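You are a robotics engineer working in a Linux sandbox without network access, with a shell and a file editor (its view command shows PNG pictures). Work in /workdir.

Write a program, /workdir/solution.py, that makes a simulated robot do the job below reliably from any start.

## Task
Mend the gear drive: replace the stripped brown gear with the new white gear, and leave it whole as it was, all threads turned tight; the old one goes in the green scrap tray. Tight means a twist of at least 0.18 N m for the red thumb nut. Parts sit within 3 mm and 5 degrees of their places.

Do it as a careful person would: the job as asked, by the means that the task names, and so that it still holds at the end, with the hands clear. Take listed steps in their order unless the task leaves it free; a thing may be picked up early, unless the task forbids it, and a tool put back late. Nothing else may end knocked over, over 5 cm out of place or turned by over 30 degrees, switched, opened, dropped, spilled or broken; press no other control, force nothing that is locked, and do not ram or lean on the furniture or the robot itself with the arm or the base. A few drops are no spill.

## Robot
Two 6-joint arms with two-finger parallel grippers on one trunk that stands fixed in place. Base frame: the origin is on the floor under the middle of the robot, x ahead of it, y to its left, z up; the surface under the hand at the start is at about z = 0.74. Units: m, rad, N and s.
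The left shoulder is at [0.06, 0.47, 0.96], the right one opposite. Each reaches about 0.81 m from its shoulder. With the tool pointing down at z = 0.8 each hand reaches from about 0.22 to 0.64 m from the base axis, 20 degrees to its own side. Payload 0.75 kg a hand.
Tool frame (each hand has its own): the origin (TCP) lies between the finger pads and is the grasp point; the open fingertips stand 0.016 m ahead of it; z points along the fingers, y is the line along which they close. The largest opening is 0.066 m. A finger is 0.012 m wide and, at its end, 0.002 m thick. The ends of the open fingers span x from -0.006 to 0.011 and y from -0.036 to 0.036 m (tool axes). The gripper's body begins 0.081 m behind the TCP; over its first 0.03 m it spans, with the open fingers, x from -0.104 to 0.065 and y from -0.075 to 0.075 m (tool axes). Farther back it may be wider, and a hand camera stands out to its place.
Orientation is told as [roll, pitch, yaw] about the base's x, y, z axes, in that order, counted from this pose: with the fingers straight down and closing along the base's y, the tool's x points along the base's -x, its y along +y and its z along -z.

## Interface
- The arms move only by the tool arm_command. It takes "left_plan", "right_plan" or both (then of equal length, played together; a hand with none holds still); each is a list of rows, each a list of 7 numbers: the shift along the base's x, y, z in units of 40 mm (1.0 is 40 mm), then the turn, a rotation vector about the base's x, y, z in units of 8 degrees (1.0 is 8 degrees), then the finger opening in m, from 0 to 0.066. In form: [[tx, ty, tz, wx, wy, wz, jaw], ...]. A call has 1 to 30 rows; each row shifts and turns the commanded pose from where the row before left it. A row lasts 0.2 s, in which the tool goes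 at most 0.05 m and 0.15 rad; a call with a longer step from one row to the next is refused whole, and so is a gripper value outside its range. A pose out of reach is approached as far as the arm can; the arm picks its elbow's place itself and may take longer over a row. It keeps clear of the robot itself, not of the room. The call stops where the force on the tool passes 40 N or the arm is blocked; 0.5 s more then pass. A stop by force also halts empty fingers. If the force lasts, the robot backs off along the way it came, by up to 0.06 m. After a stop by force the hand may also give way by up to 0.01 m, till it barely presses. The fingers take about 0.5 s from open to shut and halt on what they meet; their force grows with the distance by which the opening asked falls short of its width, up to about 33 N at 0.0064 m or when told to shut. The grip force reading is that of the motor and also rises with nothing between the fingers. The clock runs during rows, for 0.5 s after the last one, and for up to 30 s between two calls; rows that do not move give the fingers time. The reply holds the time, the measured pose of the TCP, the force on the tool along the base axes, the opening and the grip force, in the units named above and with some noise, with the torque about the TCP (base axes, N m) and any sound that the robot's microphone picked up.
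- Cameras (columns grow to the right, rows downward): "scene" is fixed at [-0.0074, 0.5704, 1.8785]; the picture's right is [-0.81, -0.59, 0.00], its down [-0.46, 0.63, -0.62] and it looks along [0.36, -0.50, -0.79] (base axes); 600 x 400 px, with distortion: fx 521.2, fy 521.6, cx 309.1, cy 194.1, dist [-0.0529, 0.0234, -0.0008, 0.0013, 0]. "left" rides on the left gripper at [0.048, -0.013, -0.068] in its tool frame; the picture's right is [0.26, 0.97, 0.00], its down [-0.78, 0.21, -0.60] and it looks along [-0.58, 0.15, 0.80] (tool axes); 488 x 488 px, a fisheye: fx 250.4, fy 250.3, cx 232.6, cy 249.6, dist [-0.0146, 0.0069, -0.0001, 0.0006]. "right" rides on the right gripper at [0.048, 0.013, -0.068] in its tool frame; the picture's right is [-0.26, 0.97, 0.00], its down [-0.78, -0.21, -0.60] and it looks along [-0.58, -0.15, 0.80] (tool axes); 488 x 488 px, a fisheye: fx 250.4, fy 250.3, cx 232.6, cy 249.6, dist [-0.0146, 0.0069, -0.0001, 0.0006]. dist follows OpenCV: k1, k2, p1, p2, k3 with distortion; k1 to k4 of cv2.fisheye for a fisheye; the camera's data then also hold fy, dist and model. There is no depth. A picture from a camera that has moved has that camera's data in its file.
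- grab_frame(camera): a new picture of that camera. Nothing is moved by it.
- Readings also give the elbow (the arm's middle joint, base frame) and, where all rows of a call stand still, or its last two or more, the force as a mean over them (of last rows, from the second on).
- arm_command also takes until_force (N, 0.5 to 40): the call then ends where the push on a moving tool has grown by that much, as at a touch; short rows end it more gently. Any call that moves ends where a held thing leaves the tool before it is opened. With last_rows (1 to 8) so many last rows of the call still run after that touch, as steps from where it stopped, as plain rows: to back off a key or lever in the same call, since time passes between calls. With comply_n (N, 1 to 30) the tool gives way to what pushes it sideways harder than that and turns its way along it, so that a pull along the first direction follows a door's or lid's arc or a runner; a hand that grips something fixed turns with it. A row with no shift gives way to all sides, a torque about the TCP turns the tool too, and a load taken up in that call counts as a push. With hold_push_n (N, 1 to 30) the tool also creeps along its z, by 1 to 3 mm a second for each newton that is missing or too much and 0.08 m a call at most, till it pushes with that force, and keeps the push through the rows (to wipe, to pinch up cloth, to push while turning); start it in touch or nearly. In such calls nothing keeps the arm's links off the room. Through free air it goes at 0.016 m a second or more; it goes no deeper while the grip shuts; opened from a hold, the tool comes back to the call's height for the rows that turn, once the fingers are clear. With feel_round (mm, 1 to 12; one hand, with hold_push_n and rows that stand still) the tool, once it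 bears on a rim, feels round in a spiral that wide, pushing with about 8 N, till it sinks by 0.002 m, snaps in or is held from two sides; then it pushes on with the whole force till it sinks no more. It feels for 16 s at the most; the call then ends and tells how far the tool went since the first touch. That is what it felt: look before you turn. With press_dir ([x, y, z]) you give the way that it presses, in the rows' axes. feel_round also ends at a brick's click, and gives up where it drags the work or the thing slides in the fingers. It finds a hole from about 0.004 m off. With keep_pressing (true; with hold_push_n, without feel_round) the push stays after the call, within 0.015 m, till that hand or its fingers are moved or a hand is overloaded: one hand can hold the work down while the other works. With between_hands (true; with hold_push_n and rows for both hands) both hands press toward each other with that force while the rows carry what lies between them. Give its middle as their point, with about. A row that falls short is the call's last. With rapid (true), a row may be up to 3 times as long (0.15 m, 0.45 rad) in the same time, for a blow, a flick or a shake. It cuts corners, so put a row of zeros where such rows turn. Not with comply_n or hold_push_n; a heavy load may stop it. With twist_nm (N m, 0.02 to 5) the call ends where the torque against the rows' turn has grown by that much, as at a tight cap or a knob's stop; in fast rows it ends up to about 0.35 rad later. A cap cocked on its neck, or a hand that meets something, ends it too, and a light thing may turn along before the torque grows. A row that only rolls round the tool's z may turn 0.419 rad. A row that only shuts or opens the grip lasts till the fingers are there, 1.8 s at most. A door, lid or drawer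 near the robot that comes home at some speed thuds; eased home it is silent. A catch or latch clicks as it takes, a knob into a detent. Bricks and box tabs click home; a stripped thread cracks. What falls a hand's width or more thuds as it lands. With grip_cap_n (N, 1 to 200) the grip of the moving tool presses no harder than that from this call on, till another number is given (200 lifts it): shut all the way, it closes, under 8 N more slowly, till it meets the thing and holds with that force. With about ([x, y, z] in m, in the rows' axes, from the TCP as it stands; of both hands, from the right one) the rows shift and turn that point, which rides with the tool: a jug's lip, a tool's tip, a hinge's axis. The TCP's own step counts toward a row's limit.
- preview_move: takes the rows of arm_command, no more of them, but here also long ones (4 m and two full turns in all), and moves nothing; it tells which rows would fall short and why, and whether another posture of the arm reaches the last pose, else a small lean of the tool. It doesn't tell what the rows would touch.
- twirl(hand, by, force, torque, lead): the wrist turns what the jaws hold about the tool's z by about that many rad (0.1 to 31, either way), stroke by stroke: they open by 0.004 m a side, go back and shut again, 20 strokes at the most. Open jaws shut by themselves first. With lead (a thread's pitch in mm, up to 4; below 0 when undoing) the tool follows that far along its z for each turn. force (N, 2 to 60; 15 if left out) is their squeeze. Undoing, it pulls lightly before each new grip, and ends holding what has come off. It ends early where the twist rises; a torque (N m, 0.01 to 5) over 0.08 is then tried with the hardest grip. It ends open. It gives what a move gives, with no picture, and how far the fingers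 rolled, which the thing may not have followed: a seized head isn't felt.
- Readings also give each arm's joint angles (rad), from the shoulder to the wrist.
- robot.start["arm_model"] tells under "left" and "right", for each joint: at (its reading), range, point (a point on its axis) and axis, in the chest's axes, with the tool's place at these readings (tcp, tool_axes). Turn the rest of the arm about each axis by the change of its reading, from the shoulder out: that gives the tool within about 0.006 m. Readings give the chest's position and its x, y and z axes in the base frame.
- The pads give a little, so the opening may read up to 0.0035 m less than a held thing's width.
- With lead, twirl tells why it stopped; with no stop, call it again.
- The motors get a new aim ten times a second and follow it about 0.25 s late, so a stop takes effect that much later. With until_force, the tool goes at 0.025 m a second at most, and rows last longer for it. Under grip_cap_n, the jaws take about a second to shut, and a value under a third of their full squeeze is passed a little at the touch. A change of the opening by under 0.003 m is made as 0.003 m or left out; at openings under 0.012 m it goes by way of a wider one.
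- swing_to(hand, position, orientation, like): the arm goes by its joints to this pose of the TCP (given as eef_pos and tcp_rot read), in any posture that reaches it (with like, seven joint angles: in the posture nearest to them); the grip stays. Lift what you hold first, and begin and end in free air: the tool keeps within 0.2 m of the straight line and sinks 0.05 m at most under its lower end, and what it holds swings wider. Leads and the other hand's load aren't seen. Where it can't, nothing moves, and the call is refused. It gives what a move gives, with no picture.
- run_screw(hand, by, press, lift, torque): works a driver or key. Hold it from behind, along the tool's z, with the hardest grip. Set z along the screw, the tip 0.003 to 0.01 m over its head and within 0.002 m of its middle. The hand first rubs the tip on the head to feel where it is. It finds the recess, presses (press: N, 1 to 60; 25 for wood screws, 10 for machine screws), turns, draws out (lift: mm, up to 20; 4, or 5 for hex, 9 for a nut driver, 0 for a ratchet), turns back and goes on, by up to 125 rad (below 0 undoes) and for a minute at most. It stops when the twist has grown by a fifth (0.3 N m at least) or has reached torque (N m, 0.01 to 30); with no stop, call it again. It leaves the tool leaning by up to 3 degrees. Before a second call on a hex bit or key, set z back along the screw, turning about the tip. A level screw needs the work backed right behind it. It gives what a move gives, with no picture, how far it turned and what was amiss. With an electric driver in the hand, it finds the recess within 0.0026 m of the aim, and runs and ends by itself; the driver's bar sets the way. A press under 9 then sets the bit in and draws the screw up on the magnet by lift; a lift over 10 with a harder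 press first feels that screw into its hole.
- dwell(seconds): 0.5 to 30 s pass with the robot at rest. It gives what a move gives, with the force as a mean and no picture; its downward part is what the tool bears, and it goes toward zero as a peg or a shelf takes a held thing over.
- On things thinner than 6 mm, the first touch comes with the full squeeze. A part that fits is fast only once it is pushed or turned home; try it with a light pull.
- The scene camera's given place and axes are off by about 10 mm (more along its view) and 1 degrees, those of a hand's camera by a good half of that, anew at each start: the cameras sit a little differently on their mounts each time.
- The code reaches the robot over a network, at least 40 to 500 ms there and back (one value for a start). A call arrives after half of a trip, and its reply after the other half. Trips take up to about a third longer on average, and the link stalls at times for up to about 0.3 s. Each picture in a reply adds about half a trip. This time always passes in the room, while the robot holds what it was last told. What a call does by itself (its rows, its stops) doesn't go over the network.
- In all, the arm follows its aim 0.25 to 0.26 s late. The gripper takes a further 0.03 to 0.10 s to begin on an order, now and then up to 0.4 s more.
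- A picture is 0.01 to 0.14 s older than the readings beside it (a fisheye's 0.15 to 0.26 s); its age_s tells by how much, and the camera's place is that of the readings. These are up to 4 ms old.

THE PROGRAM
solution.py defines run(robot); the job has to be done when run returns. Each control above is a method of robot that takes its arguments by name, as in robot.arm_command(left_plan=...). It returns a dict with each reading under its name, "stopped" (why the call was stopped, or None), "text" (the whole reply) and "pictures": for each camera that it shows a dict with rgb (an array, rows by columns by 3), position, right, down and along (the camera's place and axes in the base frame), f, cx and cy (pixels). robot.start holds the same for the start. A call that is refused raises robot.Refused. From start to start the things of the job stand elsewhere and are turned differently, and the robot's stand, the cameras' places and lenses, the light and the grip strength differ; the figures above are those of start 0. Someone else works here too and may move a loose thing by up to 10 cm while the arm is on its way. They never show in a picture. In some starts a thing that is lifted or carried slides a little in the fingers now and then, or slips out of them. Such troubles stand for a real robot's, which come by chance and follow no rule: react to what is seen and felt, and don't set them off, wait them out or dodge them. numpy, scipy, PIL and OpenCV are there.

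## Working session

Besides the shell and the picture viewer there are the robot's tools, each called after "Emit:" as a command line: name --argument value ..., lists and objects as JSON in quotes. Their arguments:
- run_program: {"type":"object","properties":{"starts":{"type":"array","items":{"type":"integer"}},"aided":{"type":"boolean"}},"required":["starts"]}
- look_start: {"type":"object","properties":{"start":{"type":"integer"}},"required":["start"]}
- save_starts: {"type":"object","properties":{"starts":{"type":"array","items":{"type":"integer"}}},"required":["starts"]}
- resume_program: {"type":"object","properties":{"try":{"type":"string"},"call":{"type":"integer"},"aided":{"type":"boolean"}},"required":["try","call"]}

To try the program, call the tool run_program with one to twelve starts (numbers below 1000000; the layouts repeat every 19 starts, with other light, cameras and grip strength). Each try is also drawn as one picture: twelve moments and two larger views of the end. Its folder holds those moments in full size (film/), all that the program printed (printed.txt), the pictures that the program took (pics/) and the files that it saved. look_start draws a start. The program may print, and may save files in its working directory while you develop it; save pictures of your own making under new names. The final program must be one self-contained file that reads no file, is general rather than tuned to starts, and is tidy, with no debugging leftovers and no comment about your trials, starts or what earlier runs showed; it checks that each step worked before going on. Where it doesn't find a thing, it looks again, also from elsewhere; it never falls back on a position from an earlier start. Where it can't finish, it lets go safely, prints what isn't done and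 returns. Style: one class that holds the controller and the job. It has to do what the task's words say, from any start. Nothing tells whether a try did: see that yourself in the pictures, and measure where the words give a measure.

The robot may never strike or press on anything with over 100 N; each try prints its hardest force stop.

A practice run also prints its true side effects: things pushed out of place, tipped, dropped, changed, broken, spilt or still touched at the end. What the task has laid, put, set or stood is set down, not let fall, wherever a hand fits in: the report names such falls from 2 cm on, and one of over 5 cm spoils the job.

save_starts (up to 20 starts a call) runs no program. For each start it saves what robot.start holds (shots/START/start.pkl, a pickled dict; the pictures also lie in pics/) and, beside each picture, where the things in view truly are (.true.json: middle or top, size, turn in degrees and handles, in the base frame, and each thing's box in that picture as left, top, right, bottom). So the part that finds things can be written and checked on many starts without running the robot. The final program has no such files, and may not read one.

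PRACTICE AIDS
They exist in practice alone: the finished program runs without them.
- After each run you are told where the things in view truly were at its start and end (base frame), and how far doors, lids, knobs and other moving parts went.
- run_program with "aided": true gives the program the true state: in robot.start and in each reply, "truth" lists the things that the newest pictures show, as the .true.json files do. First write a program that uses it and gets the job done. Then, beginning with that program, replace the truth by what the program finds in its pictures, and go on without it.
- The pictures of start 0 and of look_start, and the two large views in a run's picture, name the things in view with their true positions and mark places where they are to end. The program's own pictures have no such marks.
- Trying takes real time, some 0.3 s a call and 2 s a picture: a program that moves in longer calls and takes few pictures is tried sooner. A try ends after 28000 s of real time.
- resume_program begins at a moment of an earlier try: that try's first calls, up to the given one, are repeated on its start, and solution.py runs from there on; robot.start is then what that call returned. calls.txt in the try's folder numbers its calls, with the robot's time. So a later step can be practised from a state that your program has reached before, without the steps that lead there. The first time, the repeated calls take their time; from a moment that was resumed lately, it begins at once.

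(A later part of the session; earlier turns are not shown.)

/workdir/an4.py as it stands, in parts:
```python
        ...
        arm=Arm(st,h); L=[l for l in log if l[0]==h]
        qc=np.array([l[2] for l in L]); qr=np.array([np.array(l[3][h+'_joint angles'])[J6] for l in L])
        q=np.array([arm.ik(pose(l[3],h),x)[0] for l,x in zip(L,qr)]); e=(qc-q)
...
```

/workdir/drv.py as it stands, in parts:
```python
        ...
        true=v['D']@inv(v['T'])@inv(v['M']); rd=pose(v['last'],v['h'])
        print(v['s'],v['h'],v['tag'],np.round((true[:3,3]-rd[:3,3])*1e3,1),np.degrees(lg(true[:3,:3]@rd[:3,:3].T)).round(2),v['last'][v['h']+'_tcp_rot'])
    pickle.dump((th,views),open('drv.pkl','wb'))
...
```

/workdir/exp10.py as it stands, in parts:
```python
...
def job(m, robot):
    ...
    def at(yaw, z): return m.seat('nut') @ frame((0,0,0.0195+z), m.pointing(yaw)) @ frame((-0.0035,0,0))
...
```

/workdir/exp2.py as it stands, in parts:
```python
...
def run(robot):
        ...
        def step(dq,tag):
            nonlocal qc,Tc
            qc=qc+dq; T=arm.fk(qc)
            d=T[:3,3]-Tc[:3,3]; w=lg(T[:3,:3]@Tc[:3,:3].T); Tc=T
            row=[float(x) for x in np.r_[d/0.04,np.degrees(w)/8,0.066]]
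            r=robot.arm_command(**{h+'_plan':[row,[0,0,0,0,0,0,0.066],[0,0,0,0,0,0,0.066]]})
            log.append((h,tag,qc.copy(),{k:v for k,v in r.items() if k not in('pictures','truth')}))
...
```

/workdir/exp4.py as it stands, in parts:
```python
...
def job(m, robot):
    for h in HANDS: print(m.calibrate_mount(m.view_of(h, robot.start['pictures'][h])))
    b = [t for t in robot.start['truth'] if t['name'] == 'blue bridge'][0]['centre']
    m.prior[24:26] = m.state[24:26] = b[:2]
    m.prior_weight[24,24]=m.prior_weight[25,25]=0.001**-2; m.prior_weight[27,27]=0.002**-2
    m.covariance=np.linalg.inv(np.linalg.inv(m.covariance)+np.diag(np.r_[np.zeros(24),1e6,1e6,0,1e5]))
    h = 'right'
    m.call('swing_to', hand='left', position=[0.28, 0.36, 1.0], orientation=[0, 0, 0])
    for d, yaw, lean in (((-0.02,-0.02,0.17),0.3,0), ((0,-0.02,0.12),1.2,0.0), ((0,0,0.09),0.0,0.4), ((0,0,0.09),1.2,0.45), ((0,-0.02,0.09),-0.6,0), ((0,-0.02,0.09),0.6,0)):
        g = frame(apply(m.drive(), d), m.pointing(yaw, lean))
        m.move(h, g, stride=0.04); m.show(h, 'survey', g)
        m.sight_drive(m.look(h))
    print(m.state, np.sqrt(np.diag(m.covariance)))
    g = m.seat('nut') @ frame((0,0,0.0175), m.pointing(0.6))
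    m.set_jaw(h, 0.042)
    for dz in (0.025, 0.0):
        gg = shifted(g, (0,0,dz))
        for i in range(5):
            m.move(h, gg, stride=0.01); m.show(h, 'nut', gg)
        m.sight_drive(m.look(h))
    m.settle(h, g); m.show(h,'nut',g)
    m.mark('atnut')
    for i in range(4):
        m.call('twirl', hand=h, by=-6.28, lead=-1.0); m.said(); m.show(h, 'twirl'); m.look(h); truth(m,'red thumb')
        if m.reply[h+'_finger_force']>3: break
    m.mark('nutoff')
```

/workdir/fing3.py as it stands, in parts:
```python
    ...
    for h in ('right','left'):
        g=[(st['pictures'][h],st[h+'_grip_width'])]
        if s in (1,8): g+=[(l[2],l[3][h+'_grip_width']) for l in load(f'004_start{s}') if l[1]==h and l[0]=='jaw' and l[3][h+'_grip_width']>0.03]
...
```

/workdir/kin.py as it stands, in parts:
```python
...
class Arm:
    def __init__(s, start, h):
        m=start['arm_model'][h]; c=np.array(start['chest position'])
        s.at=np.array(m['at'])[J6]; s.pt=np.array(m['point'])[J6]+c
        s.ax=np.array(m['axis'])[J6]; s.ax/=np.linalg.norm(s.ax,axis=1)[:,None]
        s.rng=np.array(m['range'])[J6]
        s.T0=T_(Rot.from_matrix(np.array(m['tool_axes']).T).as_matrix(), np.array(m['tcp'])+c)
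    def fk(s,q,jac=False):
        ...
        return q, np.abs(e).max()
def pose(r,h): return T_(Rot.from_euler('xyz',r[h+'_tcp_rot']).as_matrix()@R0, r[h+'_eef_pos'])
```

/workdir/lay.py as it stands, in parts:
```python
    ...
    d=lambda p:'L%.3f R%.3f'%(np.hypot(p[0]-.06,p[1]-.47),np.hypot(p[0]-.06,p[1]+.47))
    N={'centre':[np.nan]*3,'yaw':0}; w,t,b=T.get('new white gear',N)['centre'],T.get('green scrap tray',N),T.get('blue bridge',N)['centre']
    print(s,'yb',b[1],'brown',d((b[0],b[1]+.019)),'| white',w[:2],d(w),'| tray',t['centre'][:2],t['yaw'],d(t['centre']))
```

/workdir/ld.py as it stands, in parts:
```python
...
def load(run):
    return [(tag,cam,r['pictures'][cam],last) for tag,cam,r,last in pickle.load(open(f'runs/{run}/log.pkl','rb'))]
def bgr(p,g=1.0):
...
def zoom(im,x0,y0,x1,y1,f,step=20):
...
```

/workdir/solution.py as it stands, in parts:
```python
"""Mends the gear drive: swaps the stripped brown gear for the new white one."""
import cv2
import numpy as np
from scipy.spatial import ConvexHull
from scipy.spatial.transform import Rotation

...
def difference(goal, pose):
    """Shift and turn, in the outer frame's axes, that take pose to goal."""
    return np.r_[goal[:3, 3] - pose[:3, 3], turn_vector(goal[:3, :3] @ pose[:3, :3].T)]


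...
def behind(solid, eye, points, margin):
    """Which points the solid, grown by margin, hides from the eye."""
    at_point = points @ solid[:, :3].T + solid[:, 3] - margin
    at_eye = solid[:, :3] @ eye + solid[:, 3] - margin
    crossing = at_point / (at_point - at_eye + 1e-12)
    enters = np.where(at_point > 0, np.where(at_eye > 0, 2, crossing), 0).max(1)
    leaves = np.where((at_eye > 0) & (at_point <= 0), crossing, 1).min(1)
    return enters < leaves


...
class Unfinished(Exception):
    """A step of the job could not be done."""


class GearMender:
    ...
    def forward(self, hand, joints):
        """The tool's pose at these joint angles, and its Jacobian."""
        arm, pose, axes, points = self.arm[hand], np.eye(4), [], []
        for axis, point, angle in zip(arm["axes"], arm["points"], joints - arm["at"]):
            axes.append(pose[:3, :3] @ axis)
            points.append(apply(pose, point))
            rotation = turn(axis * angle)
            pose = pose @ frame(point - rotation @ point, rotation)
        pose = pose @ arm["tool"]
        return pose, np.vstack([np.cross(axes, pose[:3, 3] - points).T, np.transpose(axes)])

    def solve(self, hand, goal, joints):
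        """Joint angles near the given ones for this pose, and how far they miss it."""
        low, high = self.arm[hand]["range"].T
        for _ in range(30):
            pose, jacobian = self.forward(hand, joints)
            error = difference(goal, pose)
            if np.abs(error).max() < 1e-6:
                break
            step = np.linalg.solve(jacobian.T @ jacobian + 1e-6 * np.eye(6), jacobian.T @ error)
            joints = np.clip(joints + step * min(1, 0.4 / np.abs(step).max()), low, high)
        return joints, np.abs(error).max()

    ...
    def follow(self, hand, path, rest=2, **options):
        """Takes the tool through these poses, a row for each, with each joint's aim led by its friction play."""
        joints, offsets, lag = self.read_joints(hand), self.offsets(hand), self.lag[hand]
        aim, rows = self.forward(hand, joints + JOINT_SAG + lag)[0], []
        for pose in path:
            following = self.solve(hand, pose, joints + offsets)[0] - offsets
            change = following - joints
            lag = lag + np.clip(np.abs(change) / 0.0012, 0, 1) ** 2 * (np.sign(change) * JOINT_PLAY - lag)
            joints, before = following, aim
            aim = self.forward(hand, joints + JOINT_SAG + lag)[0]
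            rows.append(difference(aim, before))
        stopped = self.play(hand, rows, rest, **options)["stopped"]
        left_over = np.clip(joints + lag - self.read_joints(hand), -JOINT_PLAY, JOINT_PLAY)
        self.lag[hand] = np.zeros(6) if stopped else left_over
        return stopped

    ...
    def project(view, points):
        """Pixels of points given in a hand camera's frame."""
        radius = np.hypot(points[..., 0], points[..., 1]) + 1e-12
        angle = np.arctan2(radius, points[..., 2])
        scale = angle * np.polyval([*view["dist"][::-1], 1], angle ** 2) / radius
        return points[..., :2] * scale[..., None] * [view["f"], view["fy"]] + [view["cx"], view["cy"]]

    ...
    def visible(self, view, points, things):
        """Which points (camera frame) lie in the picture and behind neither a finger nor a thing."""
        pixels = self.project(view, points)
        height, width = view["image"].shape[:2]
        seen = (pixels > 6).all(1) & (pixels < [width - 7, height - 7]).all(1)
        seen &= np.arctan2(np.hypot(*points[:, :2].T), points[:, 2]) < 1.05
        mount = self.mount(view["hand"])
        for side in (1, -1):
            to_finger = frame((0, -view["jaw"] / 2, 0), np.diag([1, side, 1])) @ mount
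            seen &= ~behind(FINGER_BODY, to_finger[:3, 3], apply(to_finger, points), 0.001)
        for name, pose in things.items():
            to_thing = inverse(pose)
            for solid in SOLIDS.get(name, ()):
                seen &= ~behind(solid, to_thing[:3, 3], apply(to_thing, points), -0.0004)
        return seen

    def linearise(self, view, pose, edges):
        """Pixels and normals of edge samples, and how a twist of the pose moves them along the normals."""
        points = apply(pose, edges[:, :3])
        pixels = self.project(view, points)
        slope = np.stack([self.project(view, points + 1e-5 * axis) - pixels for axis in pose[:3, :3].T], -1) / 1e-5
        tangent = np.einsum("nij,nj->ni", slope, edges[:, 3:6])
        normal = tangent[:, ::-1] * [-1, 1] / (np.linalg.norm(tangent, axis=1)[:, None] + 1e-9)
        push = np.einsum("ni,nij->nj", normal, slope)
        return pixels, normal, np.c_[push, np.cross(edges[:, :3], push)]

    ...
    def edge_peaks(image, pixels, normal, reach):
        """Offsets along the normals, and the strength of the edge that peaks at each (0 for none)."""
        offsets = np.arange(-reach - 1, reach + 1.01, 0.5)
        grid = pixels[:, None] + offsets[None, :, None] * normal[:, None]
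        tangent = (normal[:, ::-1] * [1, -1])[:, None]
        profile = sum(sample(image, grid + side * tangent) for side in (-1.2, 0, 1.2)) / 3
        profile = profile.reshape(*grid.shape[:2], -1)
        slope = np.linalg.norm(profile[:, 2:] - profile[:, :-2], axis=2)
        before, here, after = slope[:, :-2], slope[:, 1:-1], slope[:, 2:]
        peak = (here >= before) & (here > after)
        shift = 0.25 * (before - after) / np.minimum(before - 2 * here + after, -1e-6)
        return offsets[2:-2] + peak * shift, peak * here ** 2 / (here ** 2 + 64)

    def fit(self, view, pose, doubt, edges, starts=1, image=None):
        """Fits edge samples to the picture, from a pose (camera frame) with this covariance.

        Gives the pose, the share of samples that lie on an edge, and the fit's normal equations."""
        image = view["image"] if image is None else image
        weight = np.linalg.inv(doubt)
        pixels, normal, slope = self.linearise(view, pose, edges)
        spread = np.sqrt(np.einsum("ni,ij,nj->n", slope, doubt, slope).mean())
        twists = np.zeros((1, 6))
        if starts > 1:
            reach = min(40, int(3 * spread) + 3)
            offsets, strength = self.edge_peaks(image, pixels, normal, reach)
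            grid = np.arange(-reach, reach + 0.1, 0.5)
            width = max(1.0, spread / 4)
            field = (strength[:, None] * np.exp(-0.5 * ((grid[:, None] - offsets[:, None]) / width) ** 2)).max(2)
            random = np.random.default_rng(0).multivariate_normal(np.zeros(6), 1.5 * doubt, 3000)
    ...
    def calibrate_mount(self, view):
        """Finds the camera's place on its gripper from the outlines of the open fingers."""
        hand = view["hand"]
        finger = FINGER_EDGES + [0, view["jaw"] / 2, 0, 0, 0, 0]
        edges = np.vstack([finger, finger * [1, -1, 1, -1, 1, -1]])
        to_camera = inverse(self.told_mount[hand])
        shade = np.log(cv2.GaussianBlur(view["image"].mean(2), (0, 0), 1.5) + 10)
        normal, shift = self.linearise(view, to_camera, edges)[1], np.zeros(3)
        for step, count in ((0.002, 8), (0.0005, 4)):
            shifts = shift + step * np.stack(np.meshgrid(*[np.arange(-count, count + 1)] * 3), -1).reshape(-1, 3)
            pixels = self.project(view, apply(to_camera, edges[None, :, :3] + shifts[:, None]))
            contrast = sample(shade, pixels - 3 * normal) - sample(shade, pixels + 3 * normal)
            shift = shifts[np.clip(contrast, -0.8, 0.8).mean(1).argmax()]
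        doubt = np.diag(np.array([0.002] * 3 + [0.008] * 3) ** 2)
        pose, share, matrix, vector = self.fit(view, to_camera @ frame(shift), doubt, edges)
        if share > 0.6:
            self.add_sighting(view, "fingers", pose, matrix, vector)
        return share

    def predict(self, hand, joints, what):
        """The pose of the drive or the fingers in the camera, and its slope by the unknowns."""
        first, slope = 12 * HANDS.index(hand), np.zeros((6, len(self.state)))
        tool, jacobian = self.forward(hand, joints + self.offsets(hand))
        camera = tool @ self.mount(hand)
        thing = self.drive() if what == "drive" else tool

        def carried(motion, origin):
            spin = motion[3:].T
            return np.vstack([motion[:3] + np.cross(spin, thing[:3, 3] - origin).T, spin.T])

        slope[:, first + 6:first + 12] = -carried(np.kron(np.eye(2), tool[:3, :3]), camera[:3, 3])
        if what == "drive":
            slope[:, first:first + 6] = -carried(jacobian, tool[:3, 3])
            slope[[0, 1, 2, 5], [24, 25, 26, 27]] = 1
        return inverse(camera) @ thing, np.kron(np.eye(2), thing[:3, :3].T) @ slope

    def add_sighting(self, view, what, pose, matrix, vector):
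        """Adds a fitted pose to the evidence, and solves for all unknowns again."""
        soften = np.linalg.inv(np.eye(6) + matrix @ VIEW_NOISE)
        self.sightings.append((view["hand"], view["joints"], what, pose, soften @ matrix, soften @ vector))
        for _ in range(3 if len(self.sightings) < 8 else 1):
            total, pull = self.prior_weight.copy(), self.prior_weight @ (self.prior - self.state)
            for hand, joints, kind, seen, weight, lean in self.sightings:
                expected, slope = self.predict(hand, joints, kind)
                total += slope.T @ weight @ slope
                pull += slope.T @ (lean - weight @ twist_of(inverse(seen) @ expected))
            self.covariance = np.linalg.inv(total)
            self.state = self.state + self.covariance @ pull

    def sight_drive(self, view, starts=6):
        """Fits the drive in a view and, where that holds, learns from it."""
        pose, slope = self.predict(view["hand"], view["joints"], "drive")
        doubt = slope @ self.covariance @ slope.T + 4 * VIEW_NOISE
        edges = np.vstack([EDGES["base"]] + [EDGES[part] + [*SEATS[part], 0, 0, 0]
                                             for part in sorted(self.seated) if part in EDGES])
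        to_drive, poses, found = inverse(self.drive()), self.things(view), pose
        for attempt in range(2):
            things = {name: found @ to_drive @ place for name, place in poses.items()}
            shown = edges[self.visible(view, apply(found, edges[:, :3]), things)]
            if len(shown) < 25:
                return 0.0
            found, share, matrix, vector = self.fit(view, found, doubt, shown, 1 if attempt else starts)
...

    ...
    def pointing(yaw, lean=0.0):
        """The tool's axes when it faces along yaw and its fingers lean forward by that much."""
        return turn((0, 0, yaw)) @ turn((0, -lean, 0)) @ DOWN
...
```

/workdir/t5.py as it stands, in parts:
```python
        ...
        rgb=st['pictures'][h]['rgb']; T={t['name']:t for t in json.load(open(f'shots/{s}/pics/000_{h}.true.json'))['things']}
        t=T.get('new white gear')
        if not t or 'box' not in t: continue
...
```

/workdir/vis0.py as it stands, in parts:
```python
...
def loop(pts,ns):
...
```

View /workdir/v/a.png

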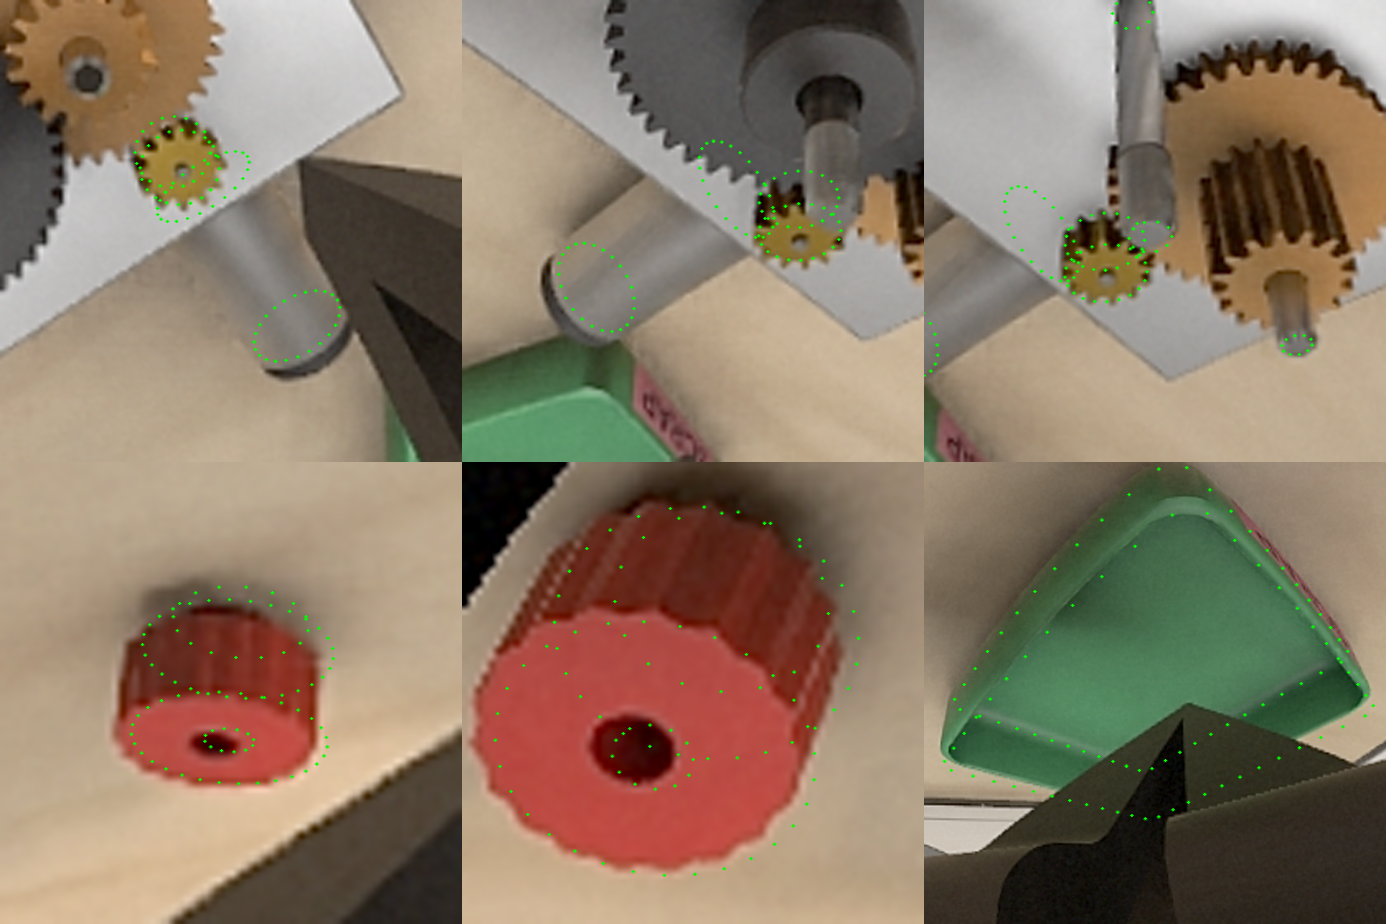

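```bash
cd /workdir && cp core.py core0.py && cp dev.py dev0.py && cat > core.py <<'E'
"""Mends the gear drive: swaps the stripped brown gear for the new white one.

The hand cameras are matched to edge models of the drive and its parts. That places the parts and also
calibrates the arms. Each part is then taken where it belongs by one look, pick, put and check loop.
"""
from collections import namedtuple
from itertools import product

import cv2
import numpy as np
from scipy import ndimage
from scipy.spatial import ConvexHull
from scipy.spatial.transform import Rotation

# ---------------------------------------------------------------- poses


def length(vector):
    return float(np.linalg.norm(vector))


def turn(vector):
    return cv2.Rodrigues(np.asarray(vector, float))[0]


def turn_vector(matrix):
    return Rotation.from_matrix(matrix).as_rotvec()


def frame(position=(0, 0, 0), rotation=np.eye(3)):
    pose = np.eye(4)
    pose[:3, :3], pose[:3, 3] = rotation, position
    return pose


def upright(x, y, z, yaw=0.0):
    return frame((x, y, z), turn((0, 0, yaw)))


def inverse(pose):
    return frame(-pose[:3, :3].T @ pose[:3, 3], pose[:3, :3].T)


def apply(pose, points):
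    return np.asarray(points) @ pose[:3, :3].T + pose[:3, 3]


def raised(pose, height):
    return frame(pose[:3, 3] + [0, 0, height], pose[:3, :3])


def tilt_of(pose):
    return np.arccos(np.clip(pose[2, 2], -1, 1))


def nudge(twist):
    return frame(twist[:3], turn(twist[3:]))


def twist_of(pose):
    return np.r_[pose[:3, 3], turn_vector(pose[:3, :3])]


def difference(goal, pose):
    """Shift and turn, in the outer frame's axes, that take pose to goal."""
    return np.r_[goal[:3, 3] - pose[:3, 3], turn_vector(goal[:3, :3] @ pose[:3, :3].T)]


def moved(pose, step):
    return frame(pose[:3, 3] + step[:3], turn(step[3:]) @ pose[:3, :3])


def pointing(yaw, lean=0.0):
    """The tool's axes when it faces along yaw and its fingers lean forward by that much."""
    return turn((0, 0, yaw)) @ turn((0, -lean, 0)) @ np.diag([-1.0, 1.0, -1.0])


def doubt_of(pose, spread, pivot=None):
    """The covariance of a pose's own twist, from its spread in the outer frame's axes about a pivot."""
    carry = np.eye(6)
    if pivot is not None:
        carry[:3, 3:] = np.cross(np.eye(3), pose[:3, 3] - pivot).T
    root = np.kron(np.eye(2), pose[:3, :3].T) @ carry * spread
    return root @ root.T


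# ---------------------------------------------------------------- shapes
Solid = namedtuple("Solid", "corners planes cloud")
Pinch = namedtuple("Pinch", "point axis width depth")


def solid(corners, spacing=0.0025):
    """A convex body: its corners, its bounding planes and points spread over its skin."""
    corners = np.array(corners, float)
    hull, skin = ConvexHull(corners), []
    for a, b, c in corners[hull.simplices]:
        count = int(max(length(b - a), length(c - a), length(c - b)) / spacing) + 2
        shares = np.mgrid[0:1:count * 1j, 0:1:count * 1j].reshape(2, -1).T
        skin.append(a + shares[shares.sum(1) < 1.0001] @ [b - a, c - a])
    skin = np.vstack(skin)
    sparse = np.unique(np.rint(skin / spacing), axis=0, return_index=True)[1]
    return Solid(corners, np.unique(hull.equations.round(6), axis=0), np.vstack([corners, skin[sparse]]))


def box(x0, x1, y0, y1, z0, z1, spacing=0.0025):
    return solid(list(product((x0, x1), (y0, y1), (z0, z1))), spacing)


def drum(radius, z0, z1, x=0.0, y=0.0):
    return solid(np.vstack([circle(radius, z, 24, x, y)[:, :3] for z in (z0, z1)]))


def line(start, end, count):
    """Edge samples: rows of a point, the edge's direction there and half the height of its teeth."""
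    start, along = np.array(start, float), np.subtract(end, start)
    share = (np.arange(count)[:, None] + 0.5) / count
    return np.c_[start + share * along, np.tile(along / length(along), (count, 1)), np.zeros(count)]


def rectangle(x0, x1, y0, y1, z, across, along):
    corners = [(x0, y0, z), (x1, y0, z), (x1, y1, z), (x0, y1, z)]
    return np.vstack([line(corners[i], corners[(i + 1) % 4], along if i % 2 else across) for i in range(4)])


def circle(radius, z, count, x=0.0, y=0.0, teeth=0.0):
    angle = np.arange(count) * 2 * np.pi / count
    cos, sin, zero = np.cos(angle), np.sin(angle), np.zeros(count)
    return np.c_[x + radius * cos, y + radius * sin, z + zero, -sin, cos, zero, teeth + zero]


def rims(drums):
    """The edges of a stack of drums with a bore through it."""
    return np.vstack([circle(radius, z, int(12 + 1200 * radius), teeth=teeth) for radius, *ends, teeth in drums
                      for z in ends] + [circle(BORE, z, 16) for z in (0, drums[-1][2])])


def behind(body, eye, points, margin):
    """Which points the solid, grown by margin, hides from the eye."""
    normals, offsets = body.planes[:, :3], body.planes[:, 3] - margin
    at_point, at_eye = points @ normals.T + offsets, normals @ eye + offsets
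    crossing = at_point / (at_point - at_eye + 1e-12)
    enters = np.where(at_point > 0, np.where(at_eye > 0, 2, crossing), 0).max(1)
    leaves = np.where((at_eye > 0) & (at_point <= 0), crossing, 1).min(1)
    return enters < leaves


def sample(image, pixels):
    pixels = pixels.astype(np.float32)
    return cv2.remap(image, pixels[..., 0], pixels[..., 1], cv2.INTER_LINEAR, borderMode=cv2.BORDER_REPLICATE)


def fill_hull(image, pixels):
    cv2.fillConvexPoly(image, cv2.convexHull(np.rint(np.clip(pixels, -2000, 2000) * 8).astype(np.int32)), 1, shift=3)


# ---------------------------------------------------------------- the robot
HANDS = ("left", "right")
JOINTS = [0, 1, 3, 4, 5, 6]
OPEN = 0.066
JAW_ROOM = 0.016
PAD_X = 0.0035
REACH = 0.599
ROLL_LIMIT = 2.9
LEANS = (0, 0.1, -0.1, 0.2, -0.2, 0.35, -0.35, 0.5, -0.5, 0.62, -0.62, 0.75, -0.75)
JOINT_PLAY = np.array([0.0045, 0.0135, 0.008, 0.003, 0.002, 0.004])
JOINT_SAG = np.array([0.0, -0.022, -0.009, 0.0, 0.0, 0.0])
JOINT_DOUBT = np.array([0.025, 0.012, 0.015, 0.06, 0.035, 0.06])
MOUNT_DOUBT = np.array([0.005, 0.004, 0.006, 0.007, 0.007, 0.007])
VIEW_NOISE = np.diag(np.array([0.0003] * 3 + [0.002] * 3) ** 2)
FINGER_EDGES = np.vstack([line((-0.0013, -0.0001, 0.015), (0.0095, 0.0, 0.0152), 7)[1:-1],
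                          line((-0.0247, 0.0063, -0.05), (-0.0013, -0.0001, 0.015), 24)[:-1],
                          line((0.0086, 0.0024, 0.0141), (0.0155, 0.0169, -0.02), 18)])
FINGER = solid([(0.0097, 0, 0.0152), (-0.0013, 0, 0.015), (0.0097, 0.002, 0.0152), (-0.0247, 0.0063, -0.05),
                (0.0155, 0.018, -0.02), (0.02, 0.03, -0.04), (0.029, 0.006, -0.045), (0.029, 0.04, -0.045),
                (-0.03, 0.04, -0.07), (-0.03, 0.01, -0.08), (0.02, 0.04, -0.08)], 0.004)
GRIPPER_BODY = box(-0.11, 0.075, -0.08, 0.08, -0.13, -0.076, 0.008)
CAMERA_BODY = box(-0.025, 0.025, -0.025, 0.025, -0.03, 0.004, 0.006)

# ---------------------------------------------------------------- the things
TABLE_Z = 0.74
BASE_HEIGHT = 0.03
SHAFT_Y = 0.0187
BORE = 0.0033
TEETH = 0.0014
PITCH = 0.001
THREAD_TURNS = 6
TIGHT = 0.18
TRAY_FLOOR = 0.004
CELL = 0.0025
MAP_CORNER, MAP_SHAPE = np.array([0.1, -0.6]), (320, 480)
CLUTTER_HEIGHT = 0.06
NAMES = {"nut": "red thumb nut", "bridge": "blue bridge", "black": "black gear", "brown": "brown gear",
         "white": "white gear", "tray": "green scrap tray"}
SEATS = {"nut": (0, -SHAFT_Y, 0.0437), "bridge": (0, 0, 0), "black": (0, -SHAFT_Y, 0),
         "brown": (0, SHAFT_Y, 0), "white": (0, SHAFT_Y, 0)}
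CLUSTER = [(0.025, 0, 0.007, TEETH), (0.01, 0.007, 0.033, TEETH)]
DRUMS = {"nut": [(0.009, 0, 0.004, 0), (0.0126, 0.004, 0.0163, 0)], "brown": CLUSTER, "white": CLUSTER,
         "black": [(0.01, 0, 0.012, 0), (0.0275, 0.012, 0.022, TEETH), (0.01, 0.022, 0.035, 0)]}
SOLIDS = {
    "base": [box(-0.035, 0.0483, -0.0648, 0.0648, -0.03, 0), box(-0.0195, 0.0192, -0.0845, 0.0845, -0.03, -0.0267),
             box(0.0483, 0.103, 0.006, 0.031, -0.028, -0.003), drum(0.0075, 0, 0.01, 0.0325, SHAFT_Y),
             drum(0.003, 0, 0.045, y=SHAFT_Y), drum(0.003, 0, 0.055, y=-SHAFT_Y)],
    "bridge": [box(-0.0149, 0.0149, -0.064, 0.064, 0.0367, 0.0437)]
    + [box(-0.0149, 0.0149, s * 0.0525, s * 0.064, 0, 0.0437) for s in (1, -1)],
    "tray": [box(-0.0455, 0.0455, -0.0505, 0.0505, 0, TRAY_FLOOR)]
    + [box(s * 0.0445, s * 0.0475, -0.049, 0.049, 0, 0.024) for s in (1, -1)]
    + [box(-0.044, 0.044, s * 0.0495, s * 0.0525, 0, 0.024) for s in (1, -1)],
    **{part: [drum(*size[:3]) for size in drums] for part, drums in DRUMS.items()},
}
CLOUDS = {name: np.vstack([body.cloud for body in bodies]) for name, bodies in SOLIDS.items()}
MIDDLES = {name: (cloud.min(0) + cloud.max(0)) / 2 for name, cloud in CLOUDS.items()}
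RADII = {name: np.linalg.norm(cloud - MIDDLES[name], axis=1).max() for name, cloud in CLOUDS.items()}
EDGES = {
    "base": np.vstack([rectangle(-0.035, 0.0483, -0.0648, 0.0648, 0, 18, 28)] + [
        line(a, b, n) for s in (1, -1) for a, b, n in (
            ((-0.0195, s * 0.065, -0.0267), (-0.0195, s * 0.0845, -0.0267), 4),
            ((0.0192, s * 0.065, -0.0267), (0.0192, s * 0.0845, -0.0267), 4),
            ((-0.0195, s * 0.0845, -0.0267), (0.0192, s * 0.0845, -0.0267), 7))]),
    "bridge": np.vstack([rectangle(-0.0149, 0.0149, -0.064, 0.064, 0.0437, 7, 28)]
                        + [circle(0.0035, z, 10, y=y) for y in (SHAFT_Y, -SHAFT_Y) for z in (0.0367, 0.0437)]
                        + [line((x, -0.0525, 0.0367), (x, 0.0525, 0.0367), 20) for x in (-0.0149, 0.0149)]
                        + [line((x, s * y, 0), (x, s * y, z), 6) for x in (-0.0149, 0.0149) for s in (1, -1)
                           for y, z in ((0.064, 0.0437), (0.0525, 0.0367))]
                        + [rectangle(-0.0149, 0.0149, s * 0.0525, s * 0.064, 0, 5, 2) for s in (1, -1)]),
    "tray": np.vstack([line((s * 0.0475, -0.044, z), (s * 0.0475, 0.044, z), 16) for s in (1, -1) for z in (0, 0.024)]
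                      + [line((-0.039, s * 0.0525, z), (0.039, s * 0.0525, z), 16) for s in (1, -1)
                         for z in (0, 0.024)]),
    **{part: rims(drums) for part, drums in DRUMS.items()},
}
# Where the pads take a part: a point of it, the line of closing (None: any across its axis), the width
# there and how far ahead of the TCP the point lies. Only a part's first pinch is exact enough to fit it.
HUB = [Pinch((0, 0, 0.02), None, 0.019, 0.01)]
PINCHES = {"nut": [Pinch((0, 0, 0.0095), None, 0.0245, 0.01)], "black": [Pinch((0, 0, 0.031), None, 0.02, 0.01)],
           "brown": HUB, "white": HUB,
           "bridge": [Pinch((0, 0, 0.04), 0, 0.03, 0.004)]
           + [Pinch((0, y, 0.02), 1, 0.0115, 0.006) for y in (0.0583, -0.0583)]}
# How far a pose may be off: metres along, and radians about, the axes of the base or (in hand) of the tool.
RESTING = np.array([0.003, 0.003, 0.0012, 0.015, 0.015, 0.05])
ANYHOW = np.array([0.0015] * 3 + [0.06] * 3)
IN_HAND = np.array([0.0025, 0.0005, 0.0025, 0.012, 0.08, 0.012])

STEPS = (("nut", "table"), ("bridge", "table"), ("black", "table"), ("brown", "tray"),
         ("white", "seat"), ("black", "seat"), ("bridge", "seat"), ("nut", "seat"))


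class Mishap(Exception):
    """Something went wrong that a new attempt may put right."""


class Unfinished(Exception):
    """A step of the job could not be done."""


class GearMender:
    def __init__(self, robot):
        self.robot = robot
        self.reply = robot.start
        self.arm = {hand: self.arm_model(hand) for hand in HANDS}
        self.jaw = {hand: OPEN for hand in HANDS}
        self.lag = {hand: np.zeros(6) for hand in HANDS}
        self.told_mount = {hand: inverse(self.read_pose(hand)) @ self.told_camera(robot.start["pictures"][hand])
                           for hand in HANDS}
        # Unknowns: for each hand six joint offsets and six mount errors, then the drive's x, y, z and yaw.
        self.prior = np.r_[np.zeros(26), TABLE_Z + BASE_HEIGHT, 0.0]
        self.prior_weight = np.diag(np.r_[JOINT_DOUBT, MOUNT_DOUBT, JOINT_DOUBT, MOUNT_DOUBT,
                                          0.04, 0.04, 0.002, 0.2] ** -2.0)
        self.state = self.prior.copy()
        self.covariance = np.linalg.inv(self.prior_weight)
        self.sightings = []
        self.calibrated = set()
        self.resting = set()
        self.hand = None
        self.held = self.grip = self.pinch = None
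        self.seated = {"nut", "bridge", "black", "brown"}
        self.nut_rise = 0.0
        self.loose = {}
        self.last_seen = {}
        self.bare = np.zeros(MAP_SHAPE, bool)
        self.covered = np.zeros(MAP_SHAPE, bool)

    # ------------------------------------------------------------ kinematics
    def arm_model(self, hand):
        model, chest = self.reply["arm_model"][hand], np.array(self.reply["chest position"])
        axes, points = np.array(model["axis"])[JOINTS], np.array(model["point"])[JOINTS] + chest
        tool = frame(model["tcp"] + chest, Rotation.from_matrix(np.array(model["tool_axes"]).T).as_matrix())
        return {"at": np.array(model["at"])[JOINTS], "points": points, "range": np.array(model["range"])[JOINTS],
                "axes": axes / np.linalg.norm(axes, axis=1)[:, None], "tool": tool,
                "shoulder": points[1], "wrist": apply(inverse(tool), points[4])}

    def forward(self, hand, joints):
        """The tool's pose at these joint angles, and its Jacobian."""
        arm, pose, axes, points = self.arm[hand], np.eye(4), [], []
        for axis, point, angle in zip(arm["axes"], arm["points"], joints - arm["at"]):
            axes.append(pose[:3, :3] @ axis)
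            points.append(apply(pose, point))
            rotation = turn(axis * angle)
            pose = pose @ frame(point - rotation @ point, rotation)
        pose = pose @ arm["tool"]
        return pose, np.vstack([np.cross(axes, pose[:3, 3] - points).T, np.transpose(axes)])

    def solve(self, hand, goal, joints):
        """Joint angles near the given ones for this pose, and how far they miss it."""
        for _ in range(20):
            pose, jacobian = self.forward(hand, joints)
            error = difference(goal, pose)
            if np.abs(error).max() < 1e-6:
                break
            step = np.linalg.solve(jacobian.T @ jacobian + 1e-6 * np.eye(6), jacobian.T @ error)
            joints = joints + step * min(1, 0.5 / np.abs(step).max())
        return joints, np.abs(error).max()

    def stretch(self, hand, pose):
        """How far the wrist is from the shoulder when the tool has this pose."""
        return length(apply(pose, self.arm[hand]["wrist"]) - self.arm[hand]["shoulder"])

    def bearing(self, hand, point):
        away = np.subtract(point[:2], self.arm[hand]["shoulder"][:2])
        return np.arctan2(away[1], away[0])

    def nearest_hand(self, point):
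        return min(HANDS, key=lambda hand: length(point[:2] - self.arm[hand]["shoulder"][:2]))

    def posture(self, hand, pose):
        """The joint angles for this pose, elbow up and wrist bent; None where the arm can't take it."""
        if self.stretch(hand, pose) > REACH:
            return None
        arm = self.arm[hand]
        swing = self.bearing(hand, apply(pose, arm["wrist"])) - self.bearing(hand, arm["points"][4])
        joints = np.array([arm["at"][0] + swing * arm["axes"][0, 2], 0.6, 1.3, 0, 1.2, 0])
        seed, jacobian = self.forward(hand, joints)
        relative = seed[:3, :3].T @ pose[:3, :3]
        joints[5] = np.arctan2(relative[1, 0] - relative[0, 1], relative[0, 0] + relative[1, 1]) * (
            jacobian[3:, 5] @ seed[:3, 2])
        joints, miss = self.solve(hand, pose, joints)
        joints[5] = (joints[5] + np.pi) % (2 * np.pi) - np.pi
        low, high = arm["range"].T
        fine = miss < 1e-4 and joints[4] > 0.4 and abs(joints[3]) < 1.5
        return joints if fine and (joints > low + 0.1).all() and (joints < high - 0.1).all() else None

    def strain(self, hand, pose):
        """A measure of how awkward this pose is for the arm."""
        joints = self.posture(hand, pose)
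        if joints is None:
            return np.inf
        return max(0, self.stretch(hand, pose) - 0.565) * 30 + 0.06 * abs(joints[5]) + 0.1 * abs(joints[3])

    def within_reach(self, hand, pose):
        """The pose, leaned away from the shoulder as far as its reach needs."""
        bearing = self.bearing(hand, pose[:3, 3])
        lean = 0.02 * np.array([0, 0, 0, np.sin(bearing), -np.cos(bearing), 0])
        for _ in range(50):
            if self.stretch(hand, pose) < REACH - 0.002:
                break
            pose = moved(pose, lean)
        return pose

    def read_pose(self, hand):
        rotation = Rotation.from_euler("xyz", self.reply[hand + "_tcp_rot"]).as_matrix()
        return frame(self.reply[hand + "_eef_pos"], rotation @ pointing(0))

    def read_joints(self, hand, pose=None):
        rough = np.array(self.reply[hand + "_joint angles"])[JOINTS]
        return self.solve(hand, self.read_pose(hand) if pose is None else pose, rough)[0]

    def offsets(self, hand):
        return self.state[12 * HANDS.index(hand):][:6]

    def mount(self, hand):
        return moved(self.told_mount[hand], self.state[12 * HANDS.index(hand) + 6:][:6])

    def tool(self, view=None):
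        """Where the working hand's tool truly is, or where a view's tool was."""
        hand, joints = (view["hand"], view["joints"]) if view else (self.hand, self.read_joints(self.hand))
        return self.forward(hand, joints + self.offsets(hand))[0]

    # ------------------------------------------------------------ where things are
    def drive(self):
        return upright(*self.state[24:])

    def table(self):
        return self.state[26] - BASE_HEIGHT

    def seat(self, part):
        return raised(self.drive() @ frame(SEATS[part]), self.nut_rise if part == "nut" else 0)

    def things(self):
        """The pose of each thing that is known and not in hand."""
        return {"base": self.drive(), **{part: self.seat(part) for part in sorted(self.seated)}, **self.loose}

    def forget(self, part):
        if part in self.things():
            self.last_seen[part] = self.things()[part][:3, 3]
        self.seated.discard(part)
        self.loose.pop(part, None)

    @staticmethod
    def cells(points):
        index = np.clip(np.rint((points[..., :2] - MAP_CORNER) / CELL).astype(int), 0, np.subtract(MAP_SHAPE, 1))
        return index[..., 0], index[..., 1]

    def heights(self, without=None):
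        """A map of how high the table, the known things and all other clutter stand."""
        clutter = ndimage.binary_opening(self.covered & ~self.bare, np.ones((4, 4)))
        heights = self.table() + CLUTTER_HEIGHT * clutter
        for name, pose in self.things().items():
            if name != without:
                cloud = apply(pose, CLOUDS[name])
                np.maximum.at(heights, self.cells(cloud), cloud[:, 2])
        return ndimage.grey_dilation(heights, size=(3, 3))

    def gripper_cloud(self, hand, opening):
        finger = FINGER.cloud + [0, opening / 2, 0]
        return np.vstack([finger, finger * [1, -1, 1], GRIPPER_BODY.cloud, apply(self.mount(hand), CAMERA_BODY.cloud)])

    def moving_cloud(self):
        """Points of the gripper and of what it holds, in the tool's frame."""
        if not self.held:
            return self.gripper_cloud(self.hand, self.jaw[self.hand])
        return np.vstack([self.gripper_cloud(self.hand, self.pinch.width), apply(self.grip, CLOUDS[self.held])])

    def clearance(self, heights, pose, cloud):
        points = apply(pose, cloud)
        return (points[:, 2] - heights[self.cells(points)]).min()

    def clear_of(self, pose, margin):
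        """The pose, raised till the hand and its load are that far over everything."""
        return raised(pose, max(0, margin - self.clearance(self.heights(), pose, self.moving_cloud())))

    # ------------------------------------------------------------ motion
    def call(self, control, **arguments):
        self.reply = getattr(self.robot, control)(**arguments)
        if self.held and self.reply[self.hand + "_grip_width"] < 0.6 * self.pinch.width:
            part, self.held = self.held, None
            self.last_seen[part] = self.tool()[:3, 3]
            raise Mishap(f"the {NAMES[part]} left the fingers")
        return self.reply["stopped"]

    def play(self, steps, rest=0, **options):
        plan = [[*(step[:3] / 0.04).tolist(), *(np.degrees(step[3:]) / 8).tolist(), float(self.jaw[self.hand])]
                for step in list(steps) + [np.zeros(6)] * rest]
        return self.call("arm_command", **{self.hand + "_plan": plan}, **options)

    def follow(self, path, rest=2, **options):
        """Takes the tool through these poses, a row for each, with each joint's aim led by its friction play."""
        hand = self.hand
        joints, offsets, lag = self.read_joints(hand), self.offsets(hand), self.lag[hand]
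        aim, rows = self.forward(hand, joints + JOINT_SAG + lag)[0], []
        for pose in path:
            following, miss = self.solve(hand, pose, joints + offsets)
            if miss > 1e-3:
                raise Mishap(f"the way is out of the {hand} arm's reach")
            change = following - offsets - joints
            lag = lag + np.clip(np.abs(change) / 0.0012, 0, 1) ** 2 * (np.sign(change) * JOINT_PLAY - lag)
            joints, before = joints + change, aim
            aim = self.forward(hand, joints + JOINT_SAG + lag)[0]
            rows.append(difference(aim, before))
        self.lag[hand] = np.zeros(6)
        for first in range(0, len(rows), 28):
            stopped = self.play(rows[first:first + 28], rest if first + 28 >= len(rows) else 0, **options)
            if stopped:
                return stopped
        self.lag[hand] = np.clip(joints + lag - self.read_joints(hand), -JOINT_PLAY, JOINT_PLAY)
        return None

    @staticmethod
    def straight(start, goal, stride):
        way = difference(goal, start)
        count = int(1 + max(length(way[:3]) / stride, length(way[3:]) / 0.08))
        return [moved(start, way * (index + 1) / count) for index in range(count)]

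    def move(self, goal, stride=0.02, **options):
        return self.follow(self.straight(self.tool(), goal, stride), **options)

    def settle(self, goal, near=0.0008, tries=4):
        """Corrects till the tool is that near the goal."""
        for attempt in range(tries):
            tool = self.tool()
            error = difference(goal, tool)
            if max(length(error[:2]), abs(error[2]) / 1.5, length(error[3:]) * 0.05) < near:
                return
            if self.move(moved(tool, error * (0.8 if attempt else 1))):
                raise Mishap("the hand met something")
        if length(difference(goal, self.tool())[:3]) > 0.004:
            raise Mishap("the hand is held off its place")

    def travel(self, goal, margin=0.012):
        """Goes to a pose in free air, no higher on the way than it takes to clear everything."""
        hand, start = self.hand, self.tool()
        goal = self.within_reach(hand, goal)
        first, last = self.read_joints(hand) + self.offsets(hand), self.posture(hand, goal)
        if last is None:
            raise Mishap(f"a place is out of the {hand} arm's reach")
        count = int(1 + max(length(goal[:3, 3] - start[:3, 3]) / 0.03, np.abs(last - first).max() / 0.22))
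        way = []
        for share in np.linspace(0, 1, 3 * count + 1):
            pose = self.forward(hand, first + share * (last - first))[0]
            way.append(frame(start[:3, 3] + share * (goal[:3, 3] - start[:3, 3]), pose[:3, :3]))
        heights, cloud = self.heights(), self.moving_cloud()
        lacks = [margin - self.clearance(heights, pose, cloud) for pose in way]
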